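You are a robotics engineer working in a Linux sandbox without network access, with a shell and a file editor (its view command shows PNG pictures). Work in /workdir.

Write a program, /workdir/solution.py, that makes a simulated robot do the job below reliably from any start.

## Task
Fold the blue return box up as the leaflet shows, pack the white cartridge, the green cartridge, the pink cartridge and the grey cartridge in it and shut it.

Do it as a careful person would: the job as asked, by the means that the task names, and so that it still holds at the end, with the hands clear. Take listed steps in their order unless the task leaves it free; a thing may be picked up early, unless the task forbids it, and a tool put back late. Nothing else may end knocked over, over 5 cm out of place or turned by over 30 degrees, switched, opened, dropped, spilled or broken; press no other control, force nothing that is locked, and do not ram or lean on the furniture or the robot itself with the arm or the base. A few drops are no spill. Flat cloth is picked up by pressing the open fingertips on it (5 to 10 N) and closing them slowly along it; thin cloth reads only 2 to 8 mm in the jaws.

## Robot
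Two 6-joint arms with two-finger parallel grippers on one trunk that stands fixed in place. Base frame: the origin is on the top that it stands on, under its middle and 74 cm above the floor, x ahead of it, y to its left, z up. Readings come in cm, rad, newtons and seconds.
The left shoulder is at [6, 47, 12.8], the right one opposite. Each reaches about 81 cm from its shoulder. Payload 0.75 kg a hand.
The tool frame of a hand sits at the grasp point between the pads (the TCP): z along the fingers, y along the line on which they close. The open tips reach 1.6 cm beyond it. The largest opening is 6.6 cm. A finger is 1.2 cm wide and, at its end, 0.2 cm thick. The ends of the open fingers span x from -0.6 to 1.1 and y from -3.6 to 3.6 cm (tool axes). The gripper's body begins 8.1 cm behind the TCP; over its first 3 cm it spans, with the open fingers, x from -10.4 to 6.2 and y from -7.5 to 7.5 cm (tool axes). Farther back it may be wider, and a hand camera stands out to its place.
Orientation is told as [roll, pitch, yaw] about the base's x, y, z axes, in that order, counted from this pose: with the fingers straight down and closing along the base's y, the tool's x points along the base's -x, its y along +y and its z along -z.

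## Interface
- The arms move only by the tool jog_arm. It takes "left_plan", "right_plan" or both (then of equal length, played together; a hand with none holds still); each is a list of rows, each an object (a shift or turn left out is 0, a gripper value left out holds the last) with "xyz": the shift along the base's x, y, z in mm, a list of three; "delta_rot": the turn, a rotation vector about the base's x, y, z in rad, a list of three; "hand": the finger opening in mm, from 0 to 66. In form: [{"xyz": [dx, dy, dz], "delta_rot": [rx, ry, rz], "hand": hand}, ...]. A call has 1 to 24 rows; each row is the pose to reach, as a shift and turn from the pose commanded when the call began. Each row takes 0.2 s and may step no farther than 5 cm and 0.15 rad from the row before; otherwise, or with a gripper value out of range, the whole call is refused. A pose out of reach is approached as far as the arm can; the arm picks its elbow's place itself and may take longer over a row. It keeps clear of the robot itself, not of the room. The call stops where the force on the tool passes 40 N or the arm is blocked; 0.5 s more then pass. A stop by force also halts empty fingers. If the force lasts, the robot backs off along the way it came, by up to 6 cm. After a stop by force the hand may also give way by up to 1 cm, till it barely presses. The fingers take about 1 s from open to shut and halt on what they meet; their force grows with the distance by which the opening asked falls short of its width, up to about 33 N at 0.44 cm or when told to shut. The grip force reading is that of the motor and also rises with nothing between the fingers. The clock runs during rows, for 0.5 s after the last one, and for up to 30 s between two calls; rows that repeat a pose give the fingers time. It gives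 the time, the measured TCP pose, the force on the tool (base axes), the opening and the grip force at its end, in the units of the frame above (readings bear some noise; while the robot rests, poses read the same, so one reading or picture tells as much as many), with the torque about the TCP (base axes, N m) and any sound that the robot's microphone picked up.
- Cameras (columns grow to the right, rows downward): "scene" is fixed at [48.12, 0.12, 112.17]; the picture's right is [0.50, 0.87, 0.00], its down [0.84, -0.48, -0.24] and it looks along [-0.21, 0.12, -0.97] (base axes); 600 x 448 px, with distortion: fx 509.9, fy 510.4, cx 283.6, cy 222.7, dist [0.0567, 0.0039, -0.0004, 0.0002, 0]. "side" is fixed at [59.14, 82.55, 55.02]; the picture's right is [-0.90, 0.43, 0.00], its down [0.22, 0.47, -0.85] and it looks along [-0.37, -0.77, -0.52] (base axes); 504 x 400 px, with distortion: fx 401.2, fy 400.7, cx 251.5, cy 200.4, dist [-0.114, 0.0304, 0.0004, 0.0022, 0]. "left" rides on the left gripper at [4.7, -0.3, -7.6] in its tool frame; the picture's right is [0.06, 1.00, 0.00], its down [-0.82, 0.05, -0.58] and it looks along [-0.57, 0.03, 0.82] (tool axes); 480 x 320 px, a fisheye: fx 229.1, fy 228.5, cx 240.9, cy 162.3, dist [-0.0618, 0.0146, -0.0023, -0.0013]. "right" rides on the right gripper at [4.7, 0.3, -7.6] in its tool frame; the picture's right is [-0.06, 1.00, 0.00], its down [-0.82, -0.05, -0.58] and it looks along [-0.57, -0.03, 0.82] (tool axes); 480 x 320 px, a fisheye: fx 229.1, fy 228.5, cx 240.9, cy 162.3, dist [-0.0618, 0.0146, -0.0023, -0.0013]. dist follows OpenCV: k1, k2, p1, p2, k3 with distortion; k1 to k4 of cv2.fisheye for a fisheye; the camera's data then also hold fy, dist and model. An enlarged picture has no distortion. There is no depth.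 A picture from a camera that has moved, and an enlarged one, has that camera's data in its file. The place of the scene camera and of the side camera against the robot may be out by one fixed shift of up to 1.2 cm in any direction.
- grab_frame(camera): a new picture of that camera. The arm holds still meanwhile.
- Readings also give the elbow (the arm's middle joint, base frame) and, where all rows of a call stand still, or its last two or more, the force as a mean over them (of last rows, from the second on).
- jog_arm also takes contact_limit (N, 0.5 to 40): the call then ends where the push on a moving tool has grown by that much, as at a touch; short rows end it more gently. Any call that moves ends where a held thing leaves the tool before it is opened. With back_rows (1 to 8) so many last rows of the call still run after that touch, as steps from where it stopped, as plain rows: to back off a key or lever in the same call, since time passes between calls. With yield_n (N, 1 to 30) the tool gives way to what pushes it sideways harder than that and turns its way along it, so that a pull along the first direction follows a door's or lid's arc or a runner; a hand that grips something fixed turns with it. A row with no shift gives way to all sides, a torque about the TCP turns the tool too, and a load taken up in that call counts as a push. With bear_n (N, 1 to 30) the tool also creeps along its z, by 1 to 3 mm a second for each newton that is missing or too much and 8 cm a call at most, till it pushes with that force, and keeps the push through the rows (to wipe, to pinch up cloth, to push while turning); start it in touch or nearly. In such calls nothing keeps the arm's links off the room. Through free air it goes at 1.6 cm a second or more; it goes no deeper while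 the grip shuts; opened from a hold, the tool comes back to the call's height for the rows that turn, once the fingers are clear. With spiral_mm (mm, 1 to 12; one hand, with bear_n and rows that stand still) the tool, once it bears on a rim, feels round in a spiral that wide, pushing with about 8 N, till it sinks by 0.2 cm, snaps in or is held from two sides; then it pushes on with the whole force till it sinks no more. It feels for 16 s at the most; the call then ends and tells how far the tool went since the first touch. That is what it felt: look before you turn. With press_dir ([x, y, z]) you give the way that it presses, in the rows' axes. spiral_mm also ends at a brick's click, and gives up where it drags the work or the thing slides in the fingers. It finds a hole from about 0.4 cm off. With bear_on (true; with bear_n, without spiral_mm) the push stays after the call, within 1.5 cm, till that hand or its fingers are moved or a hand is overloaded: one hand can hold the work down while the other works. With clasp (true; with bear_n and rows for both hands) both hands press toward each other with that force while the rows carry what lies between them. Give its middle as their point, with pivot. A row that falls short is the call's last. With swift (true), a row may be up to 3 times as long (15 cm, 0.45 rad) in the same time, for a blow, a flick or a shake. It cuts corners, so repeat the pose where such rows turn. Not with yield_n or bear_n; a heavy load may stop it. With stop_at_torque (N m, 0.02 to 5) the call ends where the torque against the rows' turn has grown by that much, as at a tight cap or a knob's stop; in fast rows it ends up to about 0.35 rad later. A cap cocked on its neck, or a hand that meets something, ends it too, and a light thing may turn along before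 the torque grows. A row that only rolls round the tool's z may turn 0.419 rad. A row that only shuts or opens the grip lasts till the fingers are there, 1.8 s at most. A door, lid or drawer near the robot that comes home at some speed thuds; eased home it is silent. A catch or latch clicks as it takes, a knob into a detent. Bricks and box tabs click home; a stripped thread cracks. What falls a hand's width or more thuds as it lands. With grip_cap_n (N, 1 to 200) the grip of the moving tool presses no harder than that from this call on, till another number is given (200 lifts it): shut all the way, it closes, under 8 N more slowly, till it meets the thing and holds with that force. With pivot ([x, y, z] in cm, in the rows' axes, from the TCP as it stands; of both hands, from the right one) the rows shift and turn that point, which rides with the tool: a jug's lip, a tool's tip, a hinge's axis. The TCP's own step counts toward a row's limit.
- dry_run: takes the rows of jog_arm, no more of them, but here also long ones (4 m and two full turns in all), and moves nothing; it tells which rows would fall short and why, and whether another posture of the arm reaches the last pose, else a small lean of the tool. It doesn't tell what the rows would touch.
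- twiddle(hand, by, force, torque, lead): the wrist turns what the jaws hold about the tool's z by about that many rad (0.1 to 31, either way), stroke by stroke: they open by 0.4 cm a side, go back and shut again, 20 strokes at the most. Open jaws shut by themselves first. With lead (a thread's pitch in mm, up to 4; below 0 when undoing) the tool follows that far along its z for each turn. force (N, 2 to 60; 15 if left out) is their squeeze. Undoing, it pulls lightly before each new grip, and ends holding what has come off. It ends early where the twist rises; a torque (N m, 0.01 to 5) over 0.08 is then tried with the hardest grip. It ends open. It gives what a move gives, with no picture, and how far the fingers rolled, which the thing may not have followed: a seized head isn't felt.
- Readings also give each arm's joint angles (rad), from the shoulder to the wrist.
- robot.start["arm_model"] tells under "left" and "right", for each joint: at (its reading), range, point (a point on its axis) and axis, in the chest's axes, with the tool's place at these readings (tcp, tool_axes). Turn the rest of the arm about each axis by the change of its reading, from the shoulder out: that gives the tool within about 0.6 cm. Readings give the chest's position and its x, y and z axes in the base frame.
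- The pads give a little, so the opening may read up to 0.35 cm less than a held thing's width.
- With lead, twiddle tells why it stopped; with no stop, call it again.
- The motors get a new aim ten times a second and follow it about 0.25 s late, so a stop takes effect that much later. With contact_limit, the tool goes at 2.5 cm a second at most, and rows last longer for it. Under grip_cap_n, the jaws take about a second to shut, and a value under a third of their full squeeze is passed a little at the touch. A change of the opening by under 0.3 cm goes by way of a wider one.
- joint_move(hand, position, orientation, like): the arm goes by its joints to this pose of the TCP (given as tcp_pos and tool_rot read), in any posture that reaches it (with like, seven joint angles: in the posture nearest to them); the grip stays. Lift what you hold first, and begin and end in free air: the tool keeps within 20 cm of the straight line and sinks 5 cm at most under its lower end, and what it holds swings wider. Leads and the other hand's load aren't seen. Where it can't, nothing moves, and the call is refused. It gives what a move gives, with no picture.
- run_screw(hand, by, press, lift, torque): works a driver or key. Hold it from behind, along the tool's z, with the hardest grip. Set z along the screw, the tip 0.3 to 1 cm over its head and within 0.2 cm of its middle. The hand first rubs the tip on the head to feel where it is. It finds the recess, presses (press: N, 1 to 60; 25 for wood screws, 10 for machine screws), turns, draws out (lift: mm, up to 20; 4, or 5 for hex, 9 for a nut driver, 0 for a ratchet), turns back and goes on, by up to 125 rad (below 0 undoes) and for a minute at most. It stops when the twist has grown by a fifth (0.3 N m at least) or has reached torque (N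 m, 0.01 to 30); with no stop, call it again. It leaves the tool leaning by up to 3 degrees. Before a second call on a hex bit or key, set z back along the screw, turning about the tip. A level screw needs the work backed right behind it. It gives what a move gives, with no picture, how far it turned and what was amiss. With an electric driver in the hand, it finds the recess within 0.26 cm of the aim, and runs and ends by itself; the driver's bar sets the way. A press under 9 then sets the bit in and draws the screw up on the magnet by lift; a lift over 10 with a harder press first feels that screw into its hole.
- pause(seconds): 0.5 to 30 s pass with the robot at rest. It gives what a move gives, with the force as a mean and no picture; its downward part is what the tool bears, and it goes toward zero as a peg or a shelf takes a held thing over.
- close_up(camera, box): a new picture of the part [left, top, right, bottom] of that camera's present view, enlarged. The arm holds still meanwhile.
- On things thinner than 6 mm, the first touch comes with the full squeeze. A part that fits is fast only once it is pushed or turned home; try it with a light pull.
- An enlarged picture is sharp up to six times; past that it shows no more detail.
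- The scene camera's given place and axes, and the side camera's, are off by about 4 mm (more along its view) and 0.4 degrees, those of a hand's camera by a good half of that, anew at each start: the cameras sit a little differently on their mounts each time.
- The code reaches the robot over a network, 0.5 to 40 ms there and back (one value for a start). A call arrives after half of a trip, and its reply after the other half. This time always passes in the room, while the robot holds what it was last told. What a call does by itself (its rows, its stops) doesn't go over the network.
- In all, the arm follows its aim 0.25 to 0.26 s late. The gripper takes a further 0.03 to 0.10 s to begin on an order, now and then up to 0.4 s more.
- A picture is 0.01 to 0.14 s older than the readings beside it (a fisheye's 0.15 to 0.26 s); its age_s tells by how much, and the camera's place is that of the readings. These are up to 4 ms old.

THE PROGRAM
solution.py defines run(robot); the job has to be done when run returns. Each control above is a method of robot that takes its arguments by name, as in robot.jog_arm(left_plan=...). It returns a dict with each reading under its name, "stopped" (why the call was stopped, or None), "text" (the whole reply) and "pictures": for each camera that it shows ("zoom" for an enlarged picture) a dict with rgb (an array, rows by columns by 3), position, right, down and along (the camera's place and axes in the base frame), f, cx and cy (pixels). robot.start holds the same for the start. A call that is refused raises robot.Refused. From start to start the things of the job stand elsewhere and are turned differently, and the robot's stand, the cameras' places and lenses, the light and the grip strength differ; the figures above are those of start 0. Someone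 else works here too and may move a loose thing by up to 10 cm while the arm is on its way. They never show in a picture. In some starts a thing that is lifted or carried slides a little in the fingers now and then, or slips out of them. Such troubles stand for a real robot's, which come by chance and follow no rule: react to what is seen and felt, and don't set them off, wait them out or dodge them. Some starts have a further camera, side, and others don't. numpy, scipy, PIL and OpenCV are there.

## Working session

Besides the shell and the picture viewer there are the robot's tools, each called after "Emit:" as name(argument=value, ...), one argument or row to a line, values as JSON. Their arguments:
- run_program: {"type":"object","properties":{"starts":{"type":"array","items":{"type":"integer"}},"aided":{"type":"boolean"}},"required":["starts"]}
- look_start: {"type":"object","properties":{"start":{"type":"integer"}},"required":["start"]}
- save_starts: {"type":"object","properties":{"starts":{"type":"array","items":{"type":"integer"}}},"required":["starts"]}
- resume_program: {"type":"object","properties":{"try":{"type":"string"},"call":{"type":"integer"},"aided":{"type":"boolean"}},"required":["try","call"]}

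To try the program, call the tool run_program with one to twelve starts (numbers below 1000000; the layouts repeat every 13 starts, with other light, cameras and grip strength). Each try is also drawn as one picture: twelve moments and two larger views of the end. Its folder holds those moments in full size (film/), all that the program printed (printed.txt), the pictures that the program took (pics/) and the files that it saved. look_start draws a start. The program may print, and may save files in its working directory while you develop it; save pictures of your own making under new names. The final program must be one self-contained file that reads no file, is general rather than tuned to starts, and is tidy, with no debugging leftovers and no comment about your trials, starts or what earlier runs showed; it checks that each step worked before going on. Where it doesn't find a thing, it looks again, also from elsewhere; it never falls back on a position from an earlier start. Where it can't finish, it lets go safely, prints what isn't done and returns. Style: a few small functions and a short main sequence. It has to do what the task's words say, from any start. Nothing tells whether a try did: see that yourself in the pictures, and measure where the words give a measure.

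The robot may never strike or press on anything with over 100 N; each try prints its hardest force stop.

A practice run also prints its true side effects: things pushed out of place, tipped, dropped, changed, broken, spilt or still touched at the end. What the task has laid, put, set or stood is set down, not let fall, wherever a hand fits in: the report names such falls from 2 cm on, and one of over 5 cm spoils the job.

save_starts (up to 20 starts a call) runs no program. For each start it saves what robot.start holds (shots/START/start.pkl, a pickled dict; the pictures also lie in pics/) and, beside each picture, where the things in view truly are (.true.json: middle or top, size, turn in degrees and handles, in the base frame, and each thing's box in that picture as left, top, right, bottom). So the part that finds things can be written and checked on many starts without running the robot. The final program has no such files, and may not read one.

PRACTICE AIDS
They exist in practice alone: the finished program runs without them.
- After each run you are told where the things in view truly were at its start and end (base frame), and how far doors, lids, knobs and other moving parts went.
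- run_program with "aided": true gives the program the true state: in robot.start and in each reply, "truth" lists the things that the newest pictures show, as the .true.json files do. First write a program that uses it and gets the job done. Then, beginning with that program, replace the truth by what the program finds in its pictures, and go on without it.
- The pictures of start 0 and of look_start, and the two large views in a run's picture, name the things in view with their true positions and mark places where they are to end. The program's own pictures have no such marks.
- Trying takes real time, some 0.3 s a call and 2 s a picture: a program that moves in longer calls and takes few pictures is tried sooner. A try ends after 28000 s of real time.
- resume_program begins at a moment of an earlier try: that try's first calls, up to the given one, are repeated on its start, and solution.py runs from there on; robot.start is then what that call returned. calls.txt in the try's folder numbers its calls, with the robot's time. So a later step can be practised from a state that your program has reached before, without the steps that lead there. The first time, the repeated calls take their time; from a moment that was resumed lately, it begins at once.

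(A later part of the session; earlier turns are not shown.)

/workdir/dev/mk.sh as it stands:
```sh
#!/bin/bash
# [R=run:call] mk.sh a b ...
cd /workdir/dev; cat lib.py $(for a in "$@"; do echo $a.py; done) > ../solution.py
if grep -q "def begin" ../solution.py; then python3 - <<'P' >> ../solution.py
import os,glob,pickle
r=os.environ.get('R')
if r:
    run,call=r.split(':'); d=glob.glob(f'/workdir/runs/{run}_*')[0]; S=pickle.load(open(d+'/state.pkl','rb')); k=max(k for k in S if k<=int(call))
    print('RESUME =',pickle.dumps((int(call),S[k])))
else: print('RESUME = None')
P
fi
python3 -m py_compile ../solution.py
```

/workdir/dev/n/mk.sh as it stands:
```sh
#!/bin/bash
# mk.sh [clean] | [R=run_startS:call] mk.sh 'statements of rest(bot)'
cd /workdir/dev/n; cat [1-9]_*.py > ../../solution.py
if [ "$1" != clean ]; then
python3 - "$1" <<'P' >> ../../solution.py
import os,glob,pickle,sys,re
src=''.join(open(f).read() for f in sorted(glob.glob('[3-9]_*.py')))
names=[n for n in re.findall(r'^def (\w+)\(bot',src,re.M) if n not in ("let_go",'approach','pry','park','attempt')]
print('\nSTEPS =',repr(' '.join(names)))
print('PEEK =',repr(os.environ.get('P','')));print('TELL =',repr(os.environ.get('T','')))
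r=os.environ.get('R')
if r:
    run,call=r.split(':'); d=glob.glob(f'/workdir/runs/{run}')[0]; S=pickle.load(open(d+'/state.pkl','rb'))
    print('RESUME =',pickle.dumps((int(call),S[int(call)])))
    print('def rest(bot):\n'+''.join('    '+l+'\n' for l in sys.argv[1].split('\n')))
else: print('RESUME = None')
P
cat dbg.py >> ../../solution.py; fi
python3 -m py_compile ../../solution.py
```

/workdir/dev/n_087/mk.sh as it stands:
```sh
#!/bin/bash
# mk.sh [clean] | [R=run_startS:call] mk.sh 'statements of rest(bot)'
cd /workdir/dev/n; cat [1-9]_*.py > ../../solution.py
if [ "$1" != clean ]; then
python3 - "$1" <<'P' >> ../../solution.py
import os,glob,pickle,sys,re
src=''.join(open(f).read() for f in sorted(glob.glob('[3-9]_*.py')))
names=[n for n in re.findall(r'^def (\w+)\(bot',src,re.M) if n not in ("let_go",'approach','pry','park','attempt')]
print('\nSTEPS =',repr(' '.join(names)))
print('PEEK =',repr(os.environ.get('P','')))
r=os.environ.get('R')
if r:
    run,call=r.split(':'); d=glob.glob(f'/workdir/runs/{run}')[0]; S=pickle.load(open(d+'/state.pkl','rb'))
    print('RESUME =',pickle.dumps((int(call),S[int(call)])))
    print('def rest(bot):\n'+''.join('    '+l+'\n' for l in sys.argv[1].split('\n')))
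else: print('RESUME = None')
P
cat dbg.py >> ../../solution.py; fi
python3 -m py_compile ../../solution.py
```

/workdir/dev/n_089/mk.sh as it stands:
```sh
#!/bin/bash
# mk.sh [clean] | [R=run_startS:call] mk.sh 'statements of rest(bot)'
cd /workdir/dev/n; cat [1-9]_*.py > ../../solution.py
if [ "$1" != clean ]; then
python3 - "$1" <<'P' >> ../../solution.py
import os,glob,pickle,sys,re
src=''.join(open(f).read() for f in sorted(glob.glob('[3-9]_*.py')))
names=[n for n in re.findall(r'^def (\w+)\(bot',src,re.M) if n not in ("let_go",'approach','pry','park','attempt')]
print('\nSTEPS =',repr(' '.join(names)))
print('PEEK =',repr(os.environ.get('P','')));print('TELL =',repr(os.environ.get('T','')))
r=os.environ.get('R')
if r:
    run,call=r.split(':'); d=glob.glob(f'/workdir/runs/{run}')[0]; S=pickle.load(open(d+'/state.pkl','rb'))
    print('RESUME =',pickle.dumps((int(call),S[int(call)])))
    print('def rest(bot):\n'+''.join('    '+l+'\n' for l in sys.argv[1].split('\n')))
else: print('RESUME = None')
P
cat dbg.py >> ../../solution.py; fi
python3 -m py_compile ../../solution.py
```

```bash
cd /workdir/dev/n && sed -n 400,730p 3_steps.py; cat 4_main.py
```

```text
        bot.grip(side, 0, 12)  # leaning, the jaws press the wall's foot to the ears and leave its top free to sink
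        bot.bear(side, 18, 10)
    bot.move(side, [arm.pose])
    bot.grip(side, min(arm.gap + 3, OPEN))
    bot.move(side, [at_end(box, side, 13.2, 10, 90, 4.5)])
    bot.move(side, [at_end(box, side, 20, 13, 50, OPEN), at_end(box, side, 25, 7, 36, OPEN)], OPEN)
    check(look_at_flap(bot, side, (90, 180)) > 80 or bot.clicked, "the end wall springs open")
    press_end(bot, side, -1, 14)
    bot.move(side, [on_end(bot.box, side, 10, -1, 9), on_end(bot.box, side, 15, -1, 12)], step=1.5)
    if not bot.clicked:
        bot.move(side, [at_end(box, side, 20, 13, 50, OPEN), at_end(box, side, 25, 7, 36, OPEN)], OPEN)
        look_at_flap(bot, side, (90, 180))
        raise Failed("the end wall's tabs have not clicked home")
    bot.expect(flap(end, 90, 180) | ears(end, 90))


def on_end(box, side, u, v, z):
    return tip_at(box(END[side] * u, v, z), aimed(slope(-END[side] * box.U, 35), -box.V))


def press_end(bot, side, v, force, **options):
    """Lays the shut fingers on top of an end wall and presses, which also drives its tabs into the base."""
    bot.move(side, [on_end(bot.box, side, 14, v, 8.5)], 0)
    bot.settle(side)
    bot.move(side, [on_end(bot.box, side, 9.8, v, 7.8)], step=1)
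    bot.bear(side, force, 10, **options)


def hold_end(bot):
    """The left hand, which is over the finished end wall, grips it."""
    bot.look(LEFT)
    pose = bot.box(10.45, -.5, 4.4), aimed(-Z, -bot.box.V)
    bot.move(LEFT, [backed(pose, 6)], 3)
    bot.settle(LEFT)
    bot.move(LEFT, [pose], step=1)
    if not .5 < bot.grip(LEFT) < 1.4:
        release(bot, LEFT)
        raise Failed("the end wall is not in the jaws")


def fold_walls(bot):
    for wall in WALL:
        attempt(fold_wall, bot, wall)
    bot.shift(RIGHT, 12 * Z)


def fold_left_end(bot):
    attempt(hold_box, bot, RIGHT, bot.box, 8)
    attempt(push_ears, bot, LEFT)
    attempt(pry_end, bot)
    attempt(lift_end, bot, LEFT, 34, (10, 8.5))
    bot.shift(LEFT, 8 * Z)
    bot.park(LEFT)
    drag(bot, RIGHT, Box(28, -4, 90))
    release(bot, RIGHT)
    bot.expect({"front": 81})
    attempt(hold_box, bot, LEFT, Box(28, -4, 90), 10)
    attempt(push_ears, bot, RIGHT)
    attempt(lie_across_ears, bot)
    release(bot, LEFT)
    crease_ears(bot, LEFT)
    bot.clicked = False
    attempt(roll_end, bot, LEFT)


def fold_right_end(bot):
    attempt(hold_end, bot)
    bot.shift(RIGHT, 4 * Z, 8 * Z - 8 * Y)
    drag(bot, LEFT, Box(27, 4, 90))
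    tilt_box(bot, -1)
    crease_ears(bot, RIGHT)
    bot.clicked = False
    attempt(roll_end, bot, RIGHT)
    bot.expect({"front": 90, "back": 90})
    bot.shift(RIGHT, 3 * Z - 20 * Y)
    bot.park(RIGHT)


# ---------------------------------------------------------------- packing

CARTRIDGES = 4
SLOTS = [(-4.7, 3.2), (1.7, 3.2), (-1.7, -2.2), (4.7, -2.2)] + [(u, v) for v in (3.2, .5, -2.2) for u in range(-5, 6)]


def leaning(point, along):
    """The pose for a cartridge that lies along a direction; the gripper leans toward that end."""
    return point + .6 * along, aimed(slope(-along, 73), along)


def survey(bot):
    """The cartridges in the box and those outside it; the left hand's camera looks for any that are missing."""
    bot.park(LEFT)
    bot.look()
    box, found = bot.box, []

    def add(view, middle):
        seen = sorted(found + find_cartridges(view, middle, 16), key=lambda one: -one.score)
        found[:] = [one for k, one in enumerate(seen)
                    if all(np.linalg.norm(one.top - other.top) > 2.6 for other in seen[:k])][:CARTRIDGES]
    for middle in (30, 38), (28, 8), (8, 28), (28, -22):
        if len(found) < CARTRIDGES:
            add(bot.scene_view(level_grid(middle, 16, 3.9, 2).reshape(-1, 3), 4), middle)
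    for x, y, toward in (*box(0, -1, 0)[:2], -box.V), (32, 26, X), (32, 42, X), (14, 26, -Y):
        if len(found) < CARTRIDGES:
            bot.swing(LEFT, leaning(np.array([x, y, 14]), toward))
            add(bot.hand_view(LEFT), (x, y))
    check(len(found) == CARTRIDGES, "a cartridge is not in sight")
    inside = [np.all(np.abs((one.top - box.origin) @ box.R)[:2] < [9, 5.5]) for one in found]
    return [list(compress(found, np.equal(inside, where))) for where in (True, False)]


def next_in_turn(loose):
    """White, green, pink, grey: of those that are left, the first."""
    green_to_pink = sorted(loose, key=lambda one: (one.colour[0] - one.colour[1]) / one.colour.sum())
    if len(loose) == CARTRIDGES:
        return max(green_to_pink[1:-1], key=lambda one: one.colour.sum())
    return green_to_pink[0 if len(loose) == 3 else -1]


def pick(bot, cartridge):
    """Grips a cartridge across its middle, after a look from close by, and lifts it."""
    def pose(cartridge, up):
        away = np.sign(cartridge.along @ (unit(cartridge.top - SHOULDER[LEFT]) + .3 * X))
        return shifted(leaning(cartridge.top, away * cartridge.along), (up - .1) * Z)
    bot.swing(LEFT, pose(cartridge, 12))
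    for _ in range(3):
        bot.move(LEFT, [pose(cartridge, 9), pose(cartridge, 4.5)], 5.4)
        bot.settle(LEFT)
        near = find_cartridges(bot.hand_view(LEFT), cartridge.top, 4)
        check(near, "the cartridge is no longer where it was")
        before, cartridge = cartridge, min(near, key=lambda one: np.linalg.norm(one.top - cartridge.top))
        if np.linalg.norm(cartridge.top - before.top) < 1:
            break
    bot.move(LEFT, [pose(cartridge, 2.5), pose(cartridge, 0)], step=1)
    held = 3 < bot.grip(LEFT) < 3.8
    if not held:
        bot.grip(LEFT, 5.4)
    bot.shift(LEFT, 3 * Z, 9.5 * Z)
    check(held, "the cartridge is not in the jaws")


def put_in(bot, packed):
    """Sets the held cartridge down on a free spot of the box's floor."""
    def room(slot):
        ends = bot.box(*slot, CARTRIDGE_TOP) + np.outer([-1, 0, 1], bot.box.V)
        return min([4.2] + [np.linalg.norm(ends - one.top - k * one.along, axis=1).min()
                            for one in packed for k in (-1, 0, 1)])

    def pose(up):
        return leaning(bot.box(*slot, 2.3 + up), -bot.box.V)
    slot = max(SLOTS, key=room)
    bot.move(LEFT, [shifted(pose(9.5), -6 * bot.box.V), pose(9)], step=2)
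    bot.look(LEFT)
    bot.move(LEFT, [pose(9), pose(3.5)], step=2)
    bot.settle(LEFT)
    if bot.arms[LEFT].gap > 2.5:
        bot.move(LEFT, [pose(.8 if room(slot) > 3.5 else 2.6)], step=1)
        bot.bear(LEFT, 2, 6)
    bot.grip(LEFT, 4.4)
    bot.shift(LEFT, 4 * Z, 10 * Z - 2 * bot.box.V, 13 * Z - 12 * bot.box.V, step=2)


def pack(bot):
    """Packs the cartridges in the order of their names."""
    drag(bot, LEFT, Box(27, -1, 145))
    release(bot, LEFT, 3)
    for _ in range(3 * CARTRIDGES):
        packed, loose = attempt(survey, bot)
        if not loose:
            return
        try:
            pick(bot, next_in_turn(loose))
            put_in(bot, packed)
        except Failed as trouble:
            print(f"Trying again: {trouble}.")
    raise Failed("a cartridge is still outside the box")


# ---------------------------------------------------------------- shutting the box

def lid_axes(box, angle):
    """The lid's hinge, and the directions up the lid and out of its inner face when it leans forward by an angle."""
    hinge = box(0, 6.65, .15) + 6.38 * slope(box.V, -box.folds["back"])
    return hinge, slope(-box.V, angle - 90), slope(-box.V, angle)


def at_wing(box, side, angle, u, up, out, turn, gap):
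    """The pose with the lid's side between the jaws, by the place of the fingertip in front of the lid."""
    hinge, S, N = lid_axes(box, angle)
    outward, turn = END[side] * box.U, np.radians(turn)
    R = aimed(-np.cos(turn) * outward - np.sin(turn) * N - .27 * S, S)
    return tip_at(hinge + u * outward + up * S + out * N, R, gap, N)


def at_tuck(box, fold, radius=4.7):
    """The pose in which the right hand's shut fingers push the tuck flap to a fold."""
    hinge, S, N = lid_axes(box, lean(box))
    crease, c, s = hinge + 6 * box.U + 13 * S, np.cos(np.radians(fold)), np.sin(np.radians(fold))
    point = crease + radius * (c * S + s * N) + .5 * (s * S - c * N)
    return tip_at(point, aimed(.45 * box.U + .45 * box.V - .77 * Z, -box.V))


def lean(box):
    return box.folds["back"] + box.folds["lid"] - 90


def pinch_wing(bot, side):
    """Sweeps a wing round with one finger while the other backs the lid, and pinches it flat on the lid."""
    keys = [(17.5, 6.2, -2.8, 0, 6), (12.9, 6.2, -2.8, 0, 6), (12.9, 6.2, -1, 0, 6), (12.8, 6.2, 2.3, 12, 6),
            (12.4, 6.2, 3.7, 30, 6), (11.3, 6.4, 4.4, 45, 6), (9.9, 7.2, 4.5, 32, 6), (8.2, 8.6, 3.7, 10, 6),
            (7.3, 9.8, 3, 0, 4.8), (7.3, 10.1, .9, 0, 1.7)]
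    bot.look(unsure=[[{"back": 90, "lid": lid} for lid in range(-30, 61, 2)]])
    box = approach(bot, side, lambda box: at_wing(box, side, lean(box), *keys[0]), 6, True, 2 * Z + 2 * END[side] * Y)
    bot.follow(side, keys, lambda *key: at_wing(box, side, lean(box), *key))
    bot.settle(side)
    if not .45 < bot.grip(side) < .9:
        leave_wing(bot, side)
        raise Failed("the wing is not pinched against the lid")
    bot.expect({("wing", END[side]): 170})


def leave_wing(bot, side):
    """Lets go of the lid and its wing, and measures how far the wing springs back."""
    box, wing = bot.box, ("wing", END[side])
    keys = [(7.3, 10, .6, 0, 1.1), (7.3, 10, 3, 0, 4.8), (13, 9, 3, 0, 4.8), (19, 9, 3, 0, 4.8)]
    bot.follow(side, keys, lambda *key: at_wing(box, side, lean(box), *key))
    bot.look(side, unsure=[within(wing, 0, 120, 4)])
    return bot.box.folds[wing]


def fold_wing(bot, side):
    pinch_wing(bot, side)
    check(leave_wing(bot, side) > 86, "the wing springs back too far")


def turn_lid(bot, angle, with_tuck=False):
    """The left hand turns the lid by its pinched wing; the right may go along on the tuck flap, above the front wall."""
    box, (left, right) = bot.box, bot.arms.values()
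    hinge, tip = lid_axes(box, 0)[0], backed(right.pose, -TIP)[0]
    steps = np.linspace(0, angle - lean(box), 2 + int(abs(angle - lean(box)) / 2))[1:]
    turns = rot(np.outer(np.radians(steps), box.U))
    paths = {LEFT: [(hinge + turn @ (left.aim[0] - hinge), turn @ left.aim[1]) for turn in turns]}
    if with_tuck:
        paths[RIGHT] = [shifted(right.aim, np.maximum(hinge + turn @ (tip - hinge), [-99, -99, 7.9]) - tip) for turn in turns]
    bot.play(paths)
    bot.expect({"lid": angle + 90 - box.folds["back"]})


def look_at_tuck(bot, less, more):
    """The tuck flap's fold, which is at most so much less or more than it was."""
    lid, tuck = lean(bot.box), bot.box.folds.get("tuck", 0)
    states = product(np.arange(lid - 16, lid + 17, 4), np.arange(max(tuck - less, -10), min(tuck + more, 130) + 1, 8))
    bot.look(LEFT, RIGHT, unsure=[[{"back": 90, "lid": lid, "tuck": tuck} for lid, tuck in states]])
    return bot.box.folds["tuck"]


def push_tuck(bot):
    """Pushes the tuck flap on in steps, looking after each, because lid and arms give way."""
    for _ in range(9):
        fold = look_at_tuck(bot, 16, 48)
        if fold > 109:
            return
        path = [at_tuck(bot.box, angle) for angle in np.linspace(fold, min(fold + 32, 121), 9)[1:]]
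        bot.play({RIGHT: [shifted(pose, -bot.arms[RIGHT].lag) for pose in path]})
    raise Failed("the tuck flap does not fold")


def tuck_in(bot):
    """The left hand lowers the lid while the right folds the tuck flap in behind the front wall."""
    turn_lid(bot, 36)
    bot.settle(LEFT)
    bot.swing(RIGHT, shifted(at_tuck(bot.box, -35), 5 * Z - 10 * bot.box.U))
    fold, box = look_at_tuck(bot, 70, 8), bot.box
    bot.move(RIGHT, [at_tuck(box, fold - 40, 8), at_tuck(box, fold - 35)], 0)
    bot.settle(RIGHT)
    bot.play({RIGHT: [at_tuck(box, fold + more) for more in range(-30, 26, 5)]})
    try:
        for angle in 54, 73:
            push_tuck(bot)
            turn_lid(bot, angle, with_tuck=True)
    finally:
        bot.shift(RIGHT, 2 * Z - 2.5 * box.V, 7 * Z - 4 * box.V - 6 * box.U, 9 * Z - 20 * box.U, step=1.5)
    turn_lid(bot, 76)
    check(look_at_tuck(bot, 70, 0) > 88 and lean(bot.box) > 69, "the tuck flap has not gone in")


def leave_lid(bot):
    """The right hand holds the box down by its end wall while the left draws its fingers out from under the lid."""
    box = approach(bot, RIGHT, lambda box: on_end(box, RIGHT, 14, -3.5, 8.5), 0, via=4 * Z - 3 * Y)
    press_end(bot, RIGHT, -3.5, 7, bear_on=True)
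    keys = [(7.3, 10, .45, 0, .7), (7.6, 10, 1.1, -10, 1.4), (8, 10, 1.7, -20, 2), (10.5, 10, 1.7, -20, 2),
            (15, 10, 1.2, -20, 2)]
    bot.follow(LEFT, keys, lambda *key: at_wing(box, LEFT, 75, *key))
    bot.shift(LEFT, 5 * box.U + 5 * Z)
    bot.move(RIGHT, [on_end(box, RIGHT, u, -3.5, z) for u, z in ((10, 8), (14, 9), (18, 13))], step=1)
    bot.expect({("wing", 1): 92})
    bot.look(LEFT, RIGHT, unsure=[within("lid", 20, 94)])
    check(bot.box.folds["lid"] > 64, "the tuck flap has not gone in")


def press_lid(bot):
    """Presses the lid down on the walls, and looks along it for blue where a lid that had sprung up would be."""
    def pose(box, z):
        return tip_at(box(0, -4, z), aimed(slope(box.U, 55), -box.V))
    box = approach(bot, RIGHT, lambda box: pose(box, 13), 0, via=3 * Z)
    bot.move(RIGHT, [pose(box, 10)], step=1)
    bot.bear(RIGHT, 8, 24)
    bot.move(RIGHT, [pose(box, 13), on_end(box, RIGHT, 15, -3.5, 13), on_end(box, RIGHT, 19, -3.5, 6)], OPEN)
    bot.expect({"back": 90, "lid": 90, "tuck": 90})
    bot.look()
    above = np.array([[bot.box(u, -5.5, 7.9) for u in range(2, 9)]])
    check(np.median(blueness(bot.hand_view(RIGHT).colours(above))) < .2, "the lid does not stay down")


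def fold_wings(bot):
    """Folds the right wing, and leaves the left hand with the left one pinched against the lid."""
    attempt(hold_box, bot, LEFT, Box(29, -1, 90), 14, -1)
    attempt(fold_wing, bot, RIGHT)
    bot.shift(RIGHT, 6 * Z - 4 * Y)
    release(bot, LEFT)
    attempt(hold_box, bot, RIGHT, Box(28, -4, 90), 14)
    attempt(pinch_wing, bot, LEFT)
    release(bot, RIGHT)


def shut(bot):
    attempt(tuck_in, bot)
    leave_lid(bot)
    attempt(press_lid, bot)


def run(robot):
    bot = Worker(robot)
    steps = {"laying the blank out": partial(attempt, get_ready), "the front and back walls": fold_walls,
             "the left end wall": fold_left_end, "the right end wall": fold_right_end, "packing": pack,
             "the lid's wings": fold_wings, "shutting the lid": shut}
    try:
        for name in list(steps):
            steps[name](bot)
            del steps[name]
    except (Failed, robot.Refused) as trouble:
        print(f"Stopped: {trouble}. Not done: {', '.join(steps)}.")
    for side in SIDES:
        let_go(bot, side)
```

```bash
cd /workdir/dev/n && cat dbg.py lg.sh sum.sh; ls /workdir/runs | tail -20; df -h /workdir | tail -1
```

```text
# ================================================================ DEBUG
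import pickle, functools, traceback, copy
np.set_printoptions(precision=2, suppress=True, linewidth=200)
D = {"n": 0, "truth": {}, "off": np.zeros(3), "looks": [], "states": {}, "depth": 0}
NAMES = {"front wall": "front", "back wall": "back", "lid": "lid", "tuck flap": "tuck"}
for _s, _e in (("left", -1), ("right", 1)):
    for _a, _b in (("outer wall", "outer"), ("wall top", "top"), ("inner wall", "inner"), ("front ear", "front ear"), ("back ear", "back ear"), ("lid wing", "wing")):
        NAMES[_s + " " + _a] = (_b, _e)
def short(k): return k[0].upper() if isinstance(k, str) else "".join(w[0] for w in k[0].split()) + "+-"[k[1] < 0]
def log(*a): print(D["n"], *a, file=open("log.txt", "a"))
_call = Bot.call
def dbg_call(s, name, **kw):
    D["n"] += 1
    try: r = _call(s, name, **kw)
    except Exception as e:
        log("REFUSED", name, str(e)[:150]); raise
    for t in r.get("truth") or []: D["truth"][t["name"].replace("blue return box ", "")] = t | {"n": D["n"]}
    if "left_tcp_pos" in r: D["last"] = r
    if name in ("jog_arm", "joint_move", "pause"):
        for l in r.get("text", "").split("\n"):
            if l.strip() and not re.match(r"t:|left_|right_|chest|(left|right) joints allow|stops so far", l): log("  !", l[:170])
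    return r
Bot.call = dbg_call
def true_state(since):
    T = {k: t for k, t in D["truth"].items() if t["n"] > since}
    t = T.get("blue return box")
    return (np.array([*t["centre"][:2], t["yaw"]]) if t else None), {NAMES[k]: t["now"] for k, t in T.items() if k in NAMES and "now" in t}, (t or {}).get("tilt")
_measure = measure
def measure(views, *a):
    b = _measure(views, *a); D["sup"] = support(views, b); return b
_sv, _hv, _look = Worker.scene_view, Worker.hand_view, Worker.look
def sv(s, *a, **k):
    v = _sv(s, *a, **k); D.setdefault("views", []).append(v); return v
def hv(s, *a, **k):
    v = _hv(s, *a, **k); D.setdefault("views", []).append(v); return v
def pack_view(v): return ({k: (cv2.imencode(".png", x)[1] if k == "rgb" else x) for k, x in v.picture.items()}, v.eye, v.axes)
def look(s, *sides, unsure=()):
    n0, before = D["n"], s.box; D["views"] = []
    r = _look(s, *sides, unsure=unsure)
    place, folds, tilt = true_state(n0)
    if place is not None and not s.box.folds and not s.arms[LEFT].errors.any(): D["off"] = (s.box.place - place) * [1, 1, 0]
    err = "" if place is None else f"err {(s.box.place - place - D['off']).round(1)}" + (f" tilt {tilt}" if tilt else "")
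    sup = D["sup"]; err += f" SUP {sup}" * (sup < 90) + f" MOVED {r:.1f}" * int(r > 2)
    log("   look", "".join(x[0] for x in sides), s.box.place.round(1), err, " ".join(f"{short(k)}={v:.0f}" + (f"/{folds[k]:.0f}" if k in folds else "") for k, v in s.box.folds.items()),
        " ".join(f"{short(k)}=/{v:.0f}" for k, v in folds.items() if k not in s.box.folds and abs(v) > 3))
    pickle.dump({"n": D["n"], "step": D.get("step"), "views": [pack_view(v) for v in D["views"]], "before": (before.place, before.folds), "after": (s.box.place, s.box.folds), "unsure": unsure,
                 "truth": (place, folds), "off": D["off"]}, open("looks.pkl", "ab"))
    return r
Worker.scene_view, Worker.hand_view, Worker.look = sv, hv, look
_grip, _bear, _play = Bot.grip, Bot.bear, Bot.play
def state(s, h):
    a = s.arms[h]; b = s.box
    return f"{h[0]} tip {((a.pose[0] + a.pose[1] @ [.25, 0, TIP] - b.origin) @ b.R).round(1)} F {np.round(D['last'][h + '_ft_force'])} gap {a.gap}"
def peek(s, *hands):
    n0 = D["n"]; s.call("grab_frame", camera="scene"); place, folds, tilt = true_state(n0)
    ch = {k: v for k, v in folds.items() if abs(v - D.setdefault("seen", {}).get(k, 0)) > 1.5}; D["seen"].update(ch)
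    log("     peek", "" if place is None else (place + D["off"] - s.box.place).round(1), tilt or "", *[state(s, h) for h in hands], " ".join(f"{short(k)}={v:.0f}" for k, v in ch.items()))
def tell(s, h, tag=""):
    n0 = D["n"]; s.call("grab_frame", camera="scene"); s.call("grab_frame", camera=LEFT); s.call("grab_frame", camera=RIGHT); place, folds, tilt = true_state(n0); e = END[h]
    f = lambda *ks: "/".join("-" if folds.get(k) is None else f"{folds[k]:.0f}" for k in ks)
    log("  tell", tag, state(s, h), "f", D["last"][h + "_finger_force"], f"tilt {tilt}" if tilt else "", "" if place is None else (place + D["off"] - s.box.place).round(1),
        "oti", f(*[(k, e) for k in ("outer", "top", "inner")]), "FB", f("front", "back"), "ears", f(("front ear", e), ("back ear", e)), "CLICK" * s.clicked)
def grip_(s, h, gap=0., force=200):
    r = _grip(s, h, gap, force); gap = round(gap, 2); log("   grip", gap, state(s, h)); return r
def bear_(s, h, f, *a, **k):
    r = _bear(s, h, f, *a, **k); log("   bear", f, state(s, h)); return r
def play_(s, paths, *a, **k):
    r = _play(s, paths, *a, **k)
    if any(D.get("step", "").startswith(x) for x in PEEK.split()) and max(map(len, paths.values())) > 2: peek(s, *(SIDES if 'tuck' in D['step'] else paths))
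    if any(D.get("step", "").startswith(x) for x in TELL.split()) and max(map(len, paths.values())) > 2 and len(paths) == 1: tell(s, *paths)
    for h in paths:
        e = s.arms[h].pose[0] - paths[h][-1][0]
        if np.linalg.norm(e) > 1. and "bear_n" not in k: log("   lag", (e @ s.box.R).round(1), state(s, h))
    return r
Bot.grip, Bot.bear, Bot.play = grip_, bear_, play_
def snap(bot):
    arms = {h: {k: v for k, v in vars(a).items()} for h, a in bot.arms.items()}
    D["states"][D["n"]] = copy.deepcopy({"arms": arms, "box": (bot.box.place, bot.box.folds) if bot.box else None, "off": D["off"],
                                         "more": {k: v for k, v in vars(bot).items() if k not in ("robot", "arms", "box", "scene")}})
    pickle.dump(D["states"], open("state.pkl", "wb"))
def traced(f):
    @functools.wraps(f)
    def g(bot, *a, **k):
        outer = D.get("step", "")
        D["step"] = f.__name__ + str([x if isinstance(x, (str, int, float)) else x.top[:2].round(1).tolist() if hasattr(x, 'top') else '.' for x in a]); snap(bot)
        log(">>", D["step"], "t", round(D.get("last", {}).get("t", 0)))
        try: return f(bot, *a, **k)
        except Failed as e:
            log("FAILED", f.__name__, e); raise
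        finally: snap(bot); D["step"] = outer
    return g
for _n in STEPS.split():
    if _n in globals(): globals()[_n] = traced(globals()[_n])
_run = run
def resumed(robot):
    bot = Worker(robot); D["n"], st = pickle.loads(RESUME); D["last"] = robot.start
    for h, a in bot.arms.items(): vars(a).update(st["arms"][h])
    bot.box = Box(*st["box"][0], st["box"][1]); D["off"] = st["off"]; vars(bot).update(st["more"]); bot.scene_view()
    return bot
def run(robot):
    try:
        if RESUME: rest(resumed(robot))
        else: _run(robot)
    except Failed as e: print("FAILED", D["n"], D.get("step"), e)
    except Exception: print(traceback.format_exc()[-700:])
    print("calls", D["n"])
def tuck_state(s, tag=""):
    n0 = D["n"]; s.call("grab_frame", camera="scene"); s.call("grab_frame", camera=LEFT); s.call("grab_frame", camera=RIGHT); place, folds, tilt = true_state(n0)
    b = Box(*(place + D["off"]), s.box.folds | folds); h, S, N = lid_axes(b, lean(b)); f = np.radians(b.folds["tuck"])
    tip = lambda side: s.arms[side].pose[0] + s.arms[side].pose[1] @ [.25, 0, TIP]
    r, l = tip(RIGHT) - h - 13 * S, tip(LEFT) - h
    log("  tuck", tag, b.place.round(1), f"tilt {tilt}", "B L T F", *[round(b.folds[k]) for k in ("back", "lid", "tuck", "front")], "r,off", np.round([r @ (np.cos(f) * S + np.sin(f) * N), r @ (np.sin(f) * S - np.cos(f) * N)], 1),
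        "pinch", np.round([l @ b.U, l @ S, l @ N], 1), "lagL", (s.arms[LEFT].lag @ b.R).round(1), "lagR", (s.arms[RIGHT].lag @ b.R).round(1))

_ts = Bot.try_swing
def ts_(s, h, pose, raised=False):
    r = _ts(s, h, pose, raised)
    if r and s.arms[h].raised != raised: log("   BRANCH", h, joints(h, pose, raised)[0])
    return r
Bot.try_swing = ts_
_play2 = Bot.play
def play2(s, paths, *a, **k):
    was = {h: s.arms[h].raised for h in paths}
    r = _play2(s, paths, *a, **k)
    for h in paths:
        q = np.array([joints(h, p, was[h])[0] for p in paths[h]])
        if s.arms[h].raised != was[h] or np.abs(q[:, [3, 5]]).max() > 2.95 or np.abs(q[:, 4]).min() < .12:
            log("   JOINT", h, was[h], s.arms[h].raised, np.abs(q[:, [3, 5]]).max(0), np.abs(q[:, 4]).min().round(2))
    return r
Bot.play = play2
#!/bin/bash
# lg.sh RUN [from-call [to-call]] : log, showing only folds that changed
python3 - "$@" <<'P'
import sys,glob,re
a=sys.argv; lo=int(a[2]) if len(a)>2 else 0; hi=int(a[3]) if len(a)>3 else 1e9; last={}
for l in open(sorted(glob.glob(f'/workdir/runs/{a[1]}'))[0]+'/log.txt'):
    l=l.rstrip(); n=int(l.split()[0])
    if ' look ' in l:
        def f(m):
            k,e,t=m[1],m[2],m[3]; old=last.get(k,(None,None)); last[k]=(e,t or old[1])
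            return m[0] if e!=old[0] or t and (old[1] is None or abs(int(t)-int(old[1]))>2) else ''
        l=re.sub(r' ([a-zA-Z]+[+-]?)=(-?\d*)(?:/(-?\d+))?',f,l)
        m=re.search(r'err \[(.*?)\]',l)
        if m and all(abs(float(x))<t for x,t in zip(m[1].split(),(.25,.25,1))):
            l=l.replace(m[0],'')
            if '=' not in l and 'tilt' not in l and last.get('pl') and all(abs(float(x)-y)<t for x,y,t in zip(re.search(r'\[(.*?)\]',l)[1].split(),last['pl'],(.4,.4,1.5))): continue
        last['pl']=[float(x) for x in re.search(r'\[(.*?)\]',l)[1].split()]
    if lo<=n<=hi: print(re.sub(r'\. ',' ',re.sub(r' +',' ',l)).replace('.]',']').replace('[ ','[').replace(' ]',']').replace('; the commanded pose is now the measured one','')[:170])
P
#!/bin/bash
# sum.sh RUN : troubles in every start of a run
for d in $(ls -d /workdir/runs/$1_start* | sort -t t -k4 -n); do r=$(basename $d); echo "== $r $(tail -1 $d/log.txt | cut -c1-60)"; /workdir/dev/n/lg.sh $r | awk '/>>/{s=$3} /FAILED|passed its|REFUSED|SUP|MOVED|out of reach|blocked|thud|tilt [3-9]|tilt [1-9][0-9]/{print s, $0}' | cut -c1-130 | head -${2:-10}; done
087_start24
088_start13
089_start16
089_start17
089_start18
089_start19
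089_start20
089_start22
089_start24
089_start25
090_start17
091_start17
092_start26
092_start27
092_start28
092_start29
092_start30
092_start31
092_start32
092_start35
/dev/vda        252G  5.1G   77G   7% /
```

```bash
cd /workdir/dev/n && ./mk.sh && echo built
```

```text
built
```

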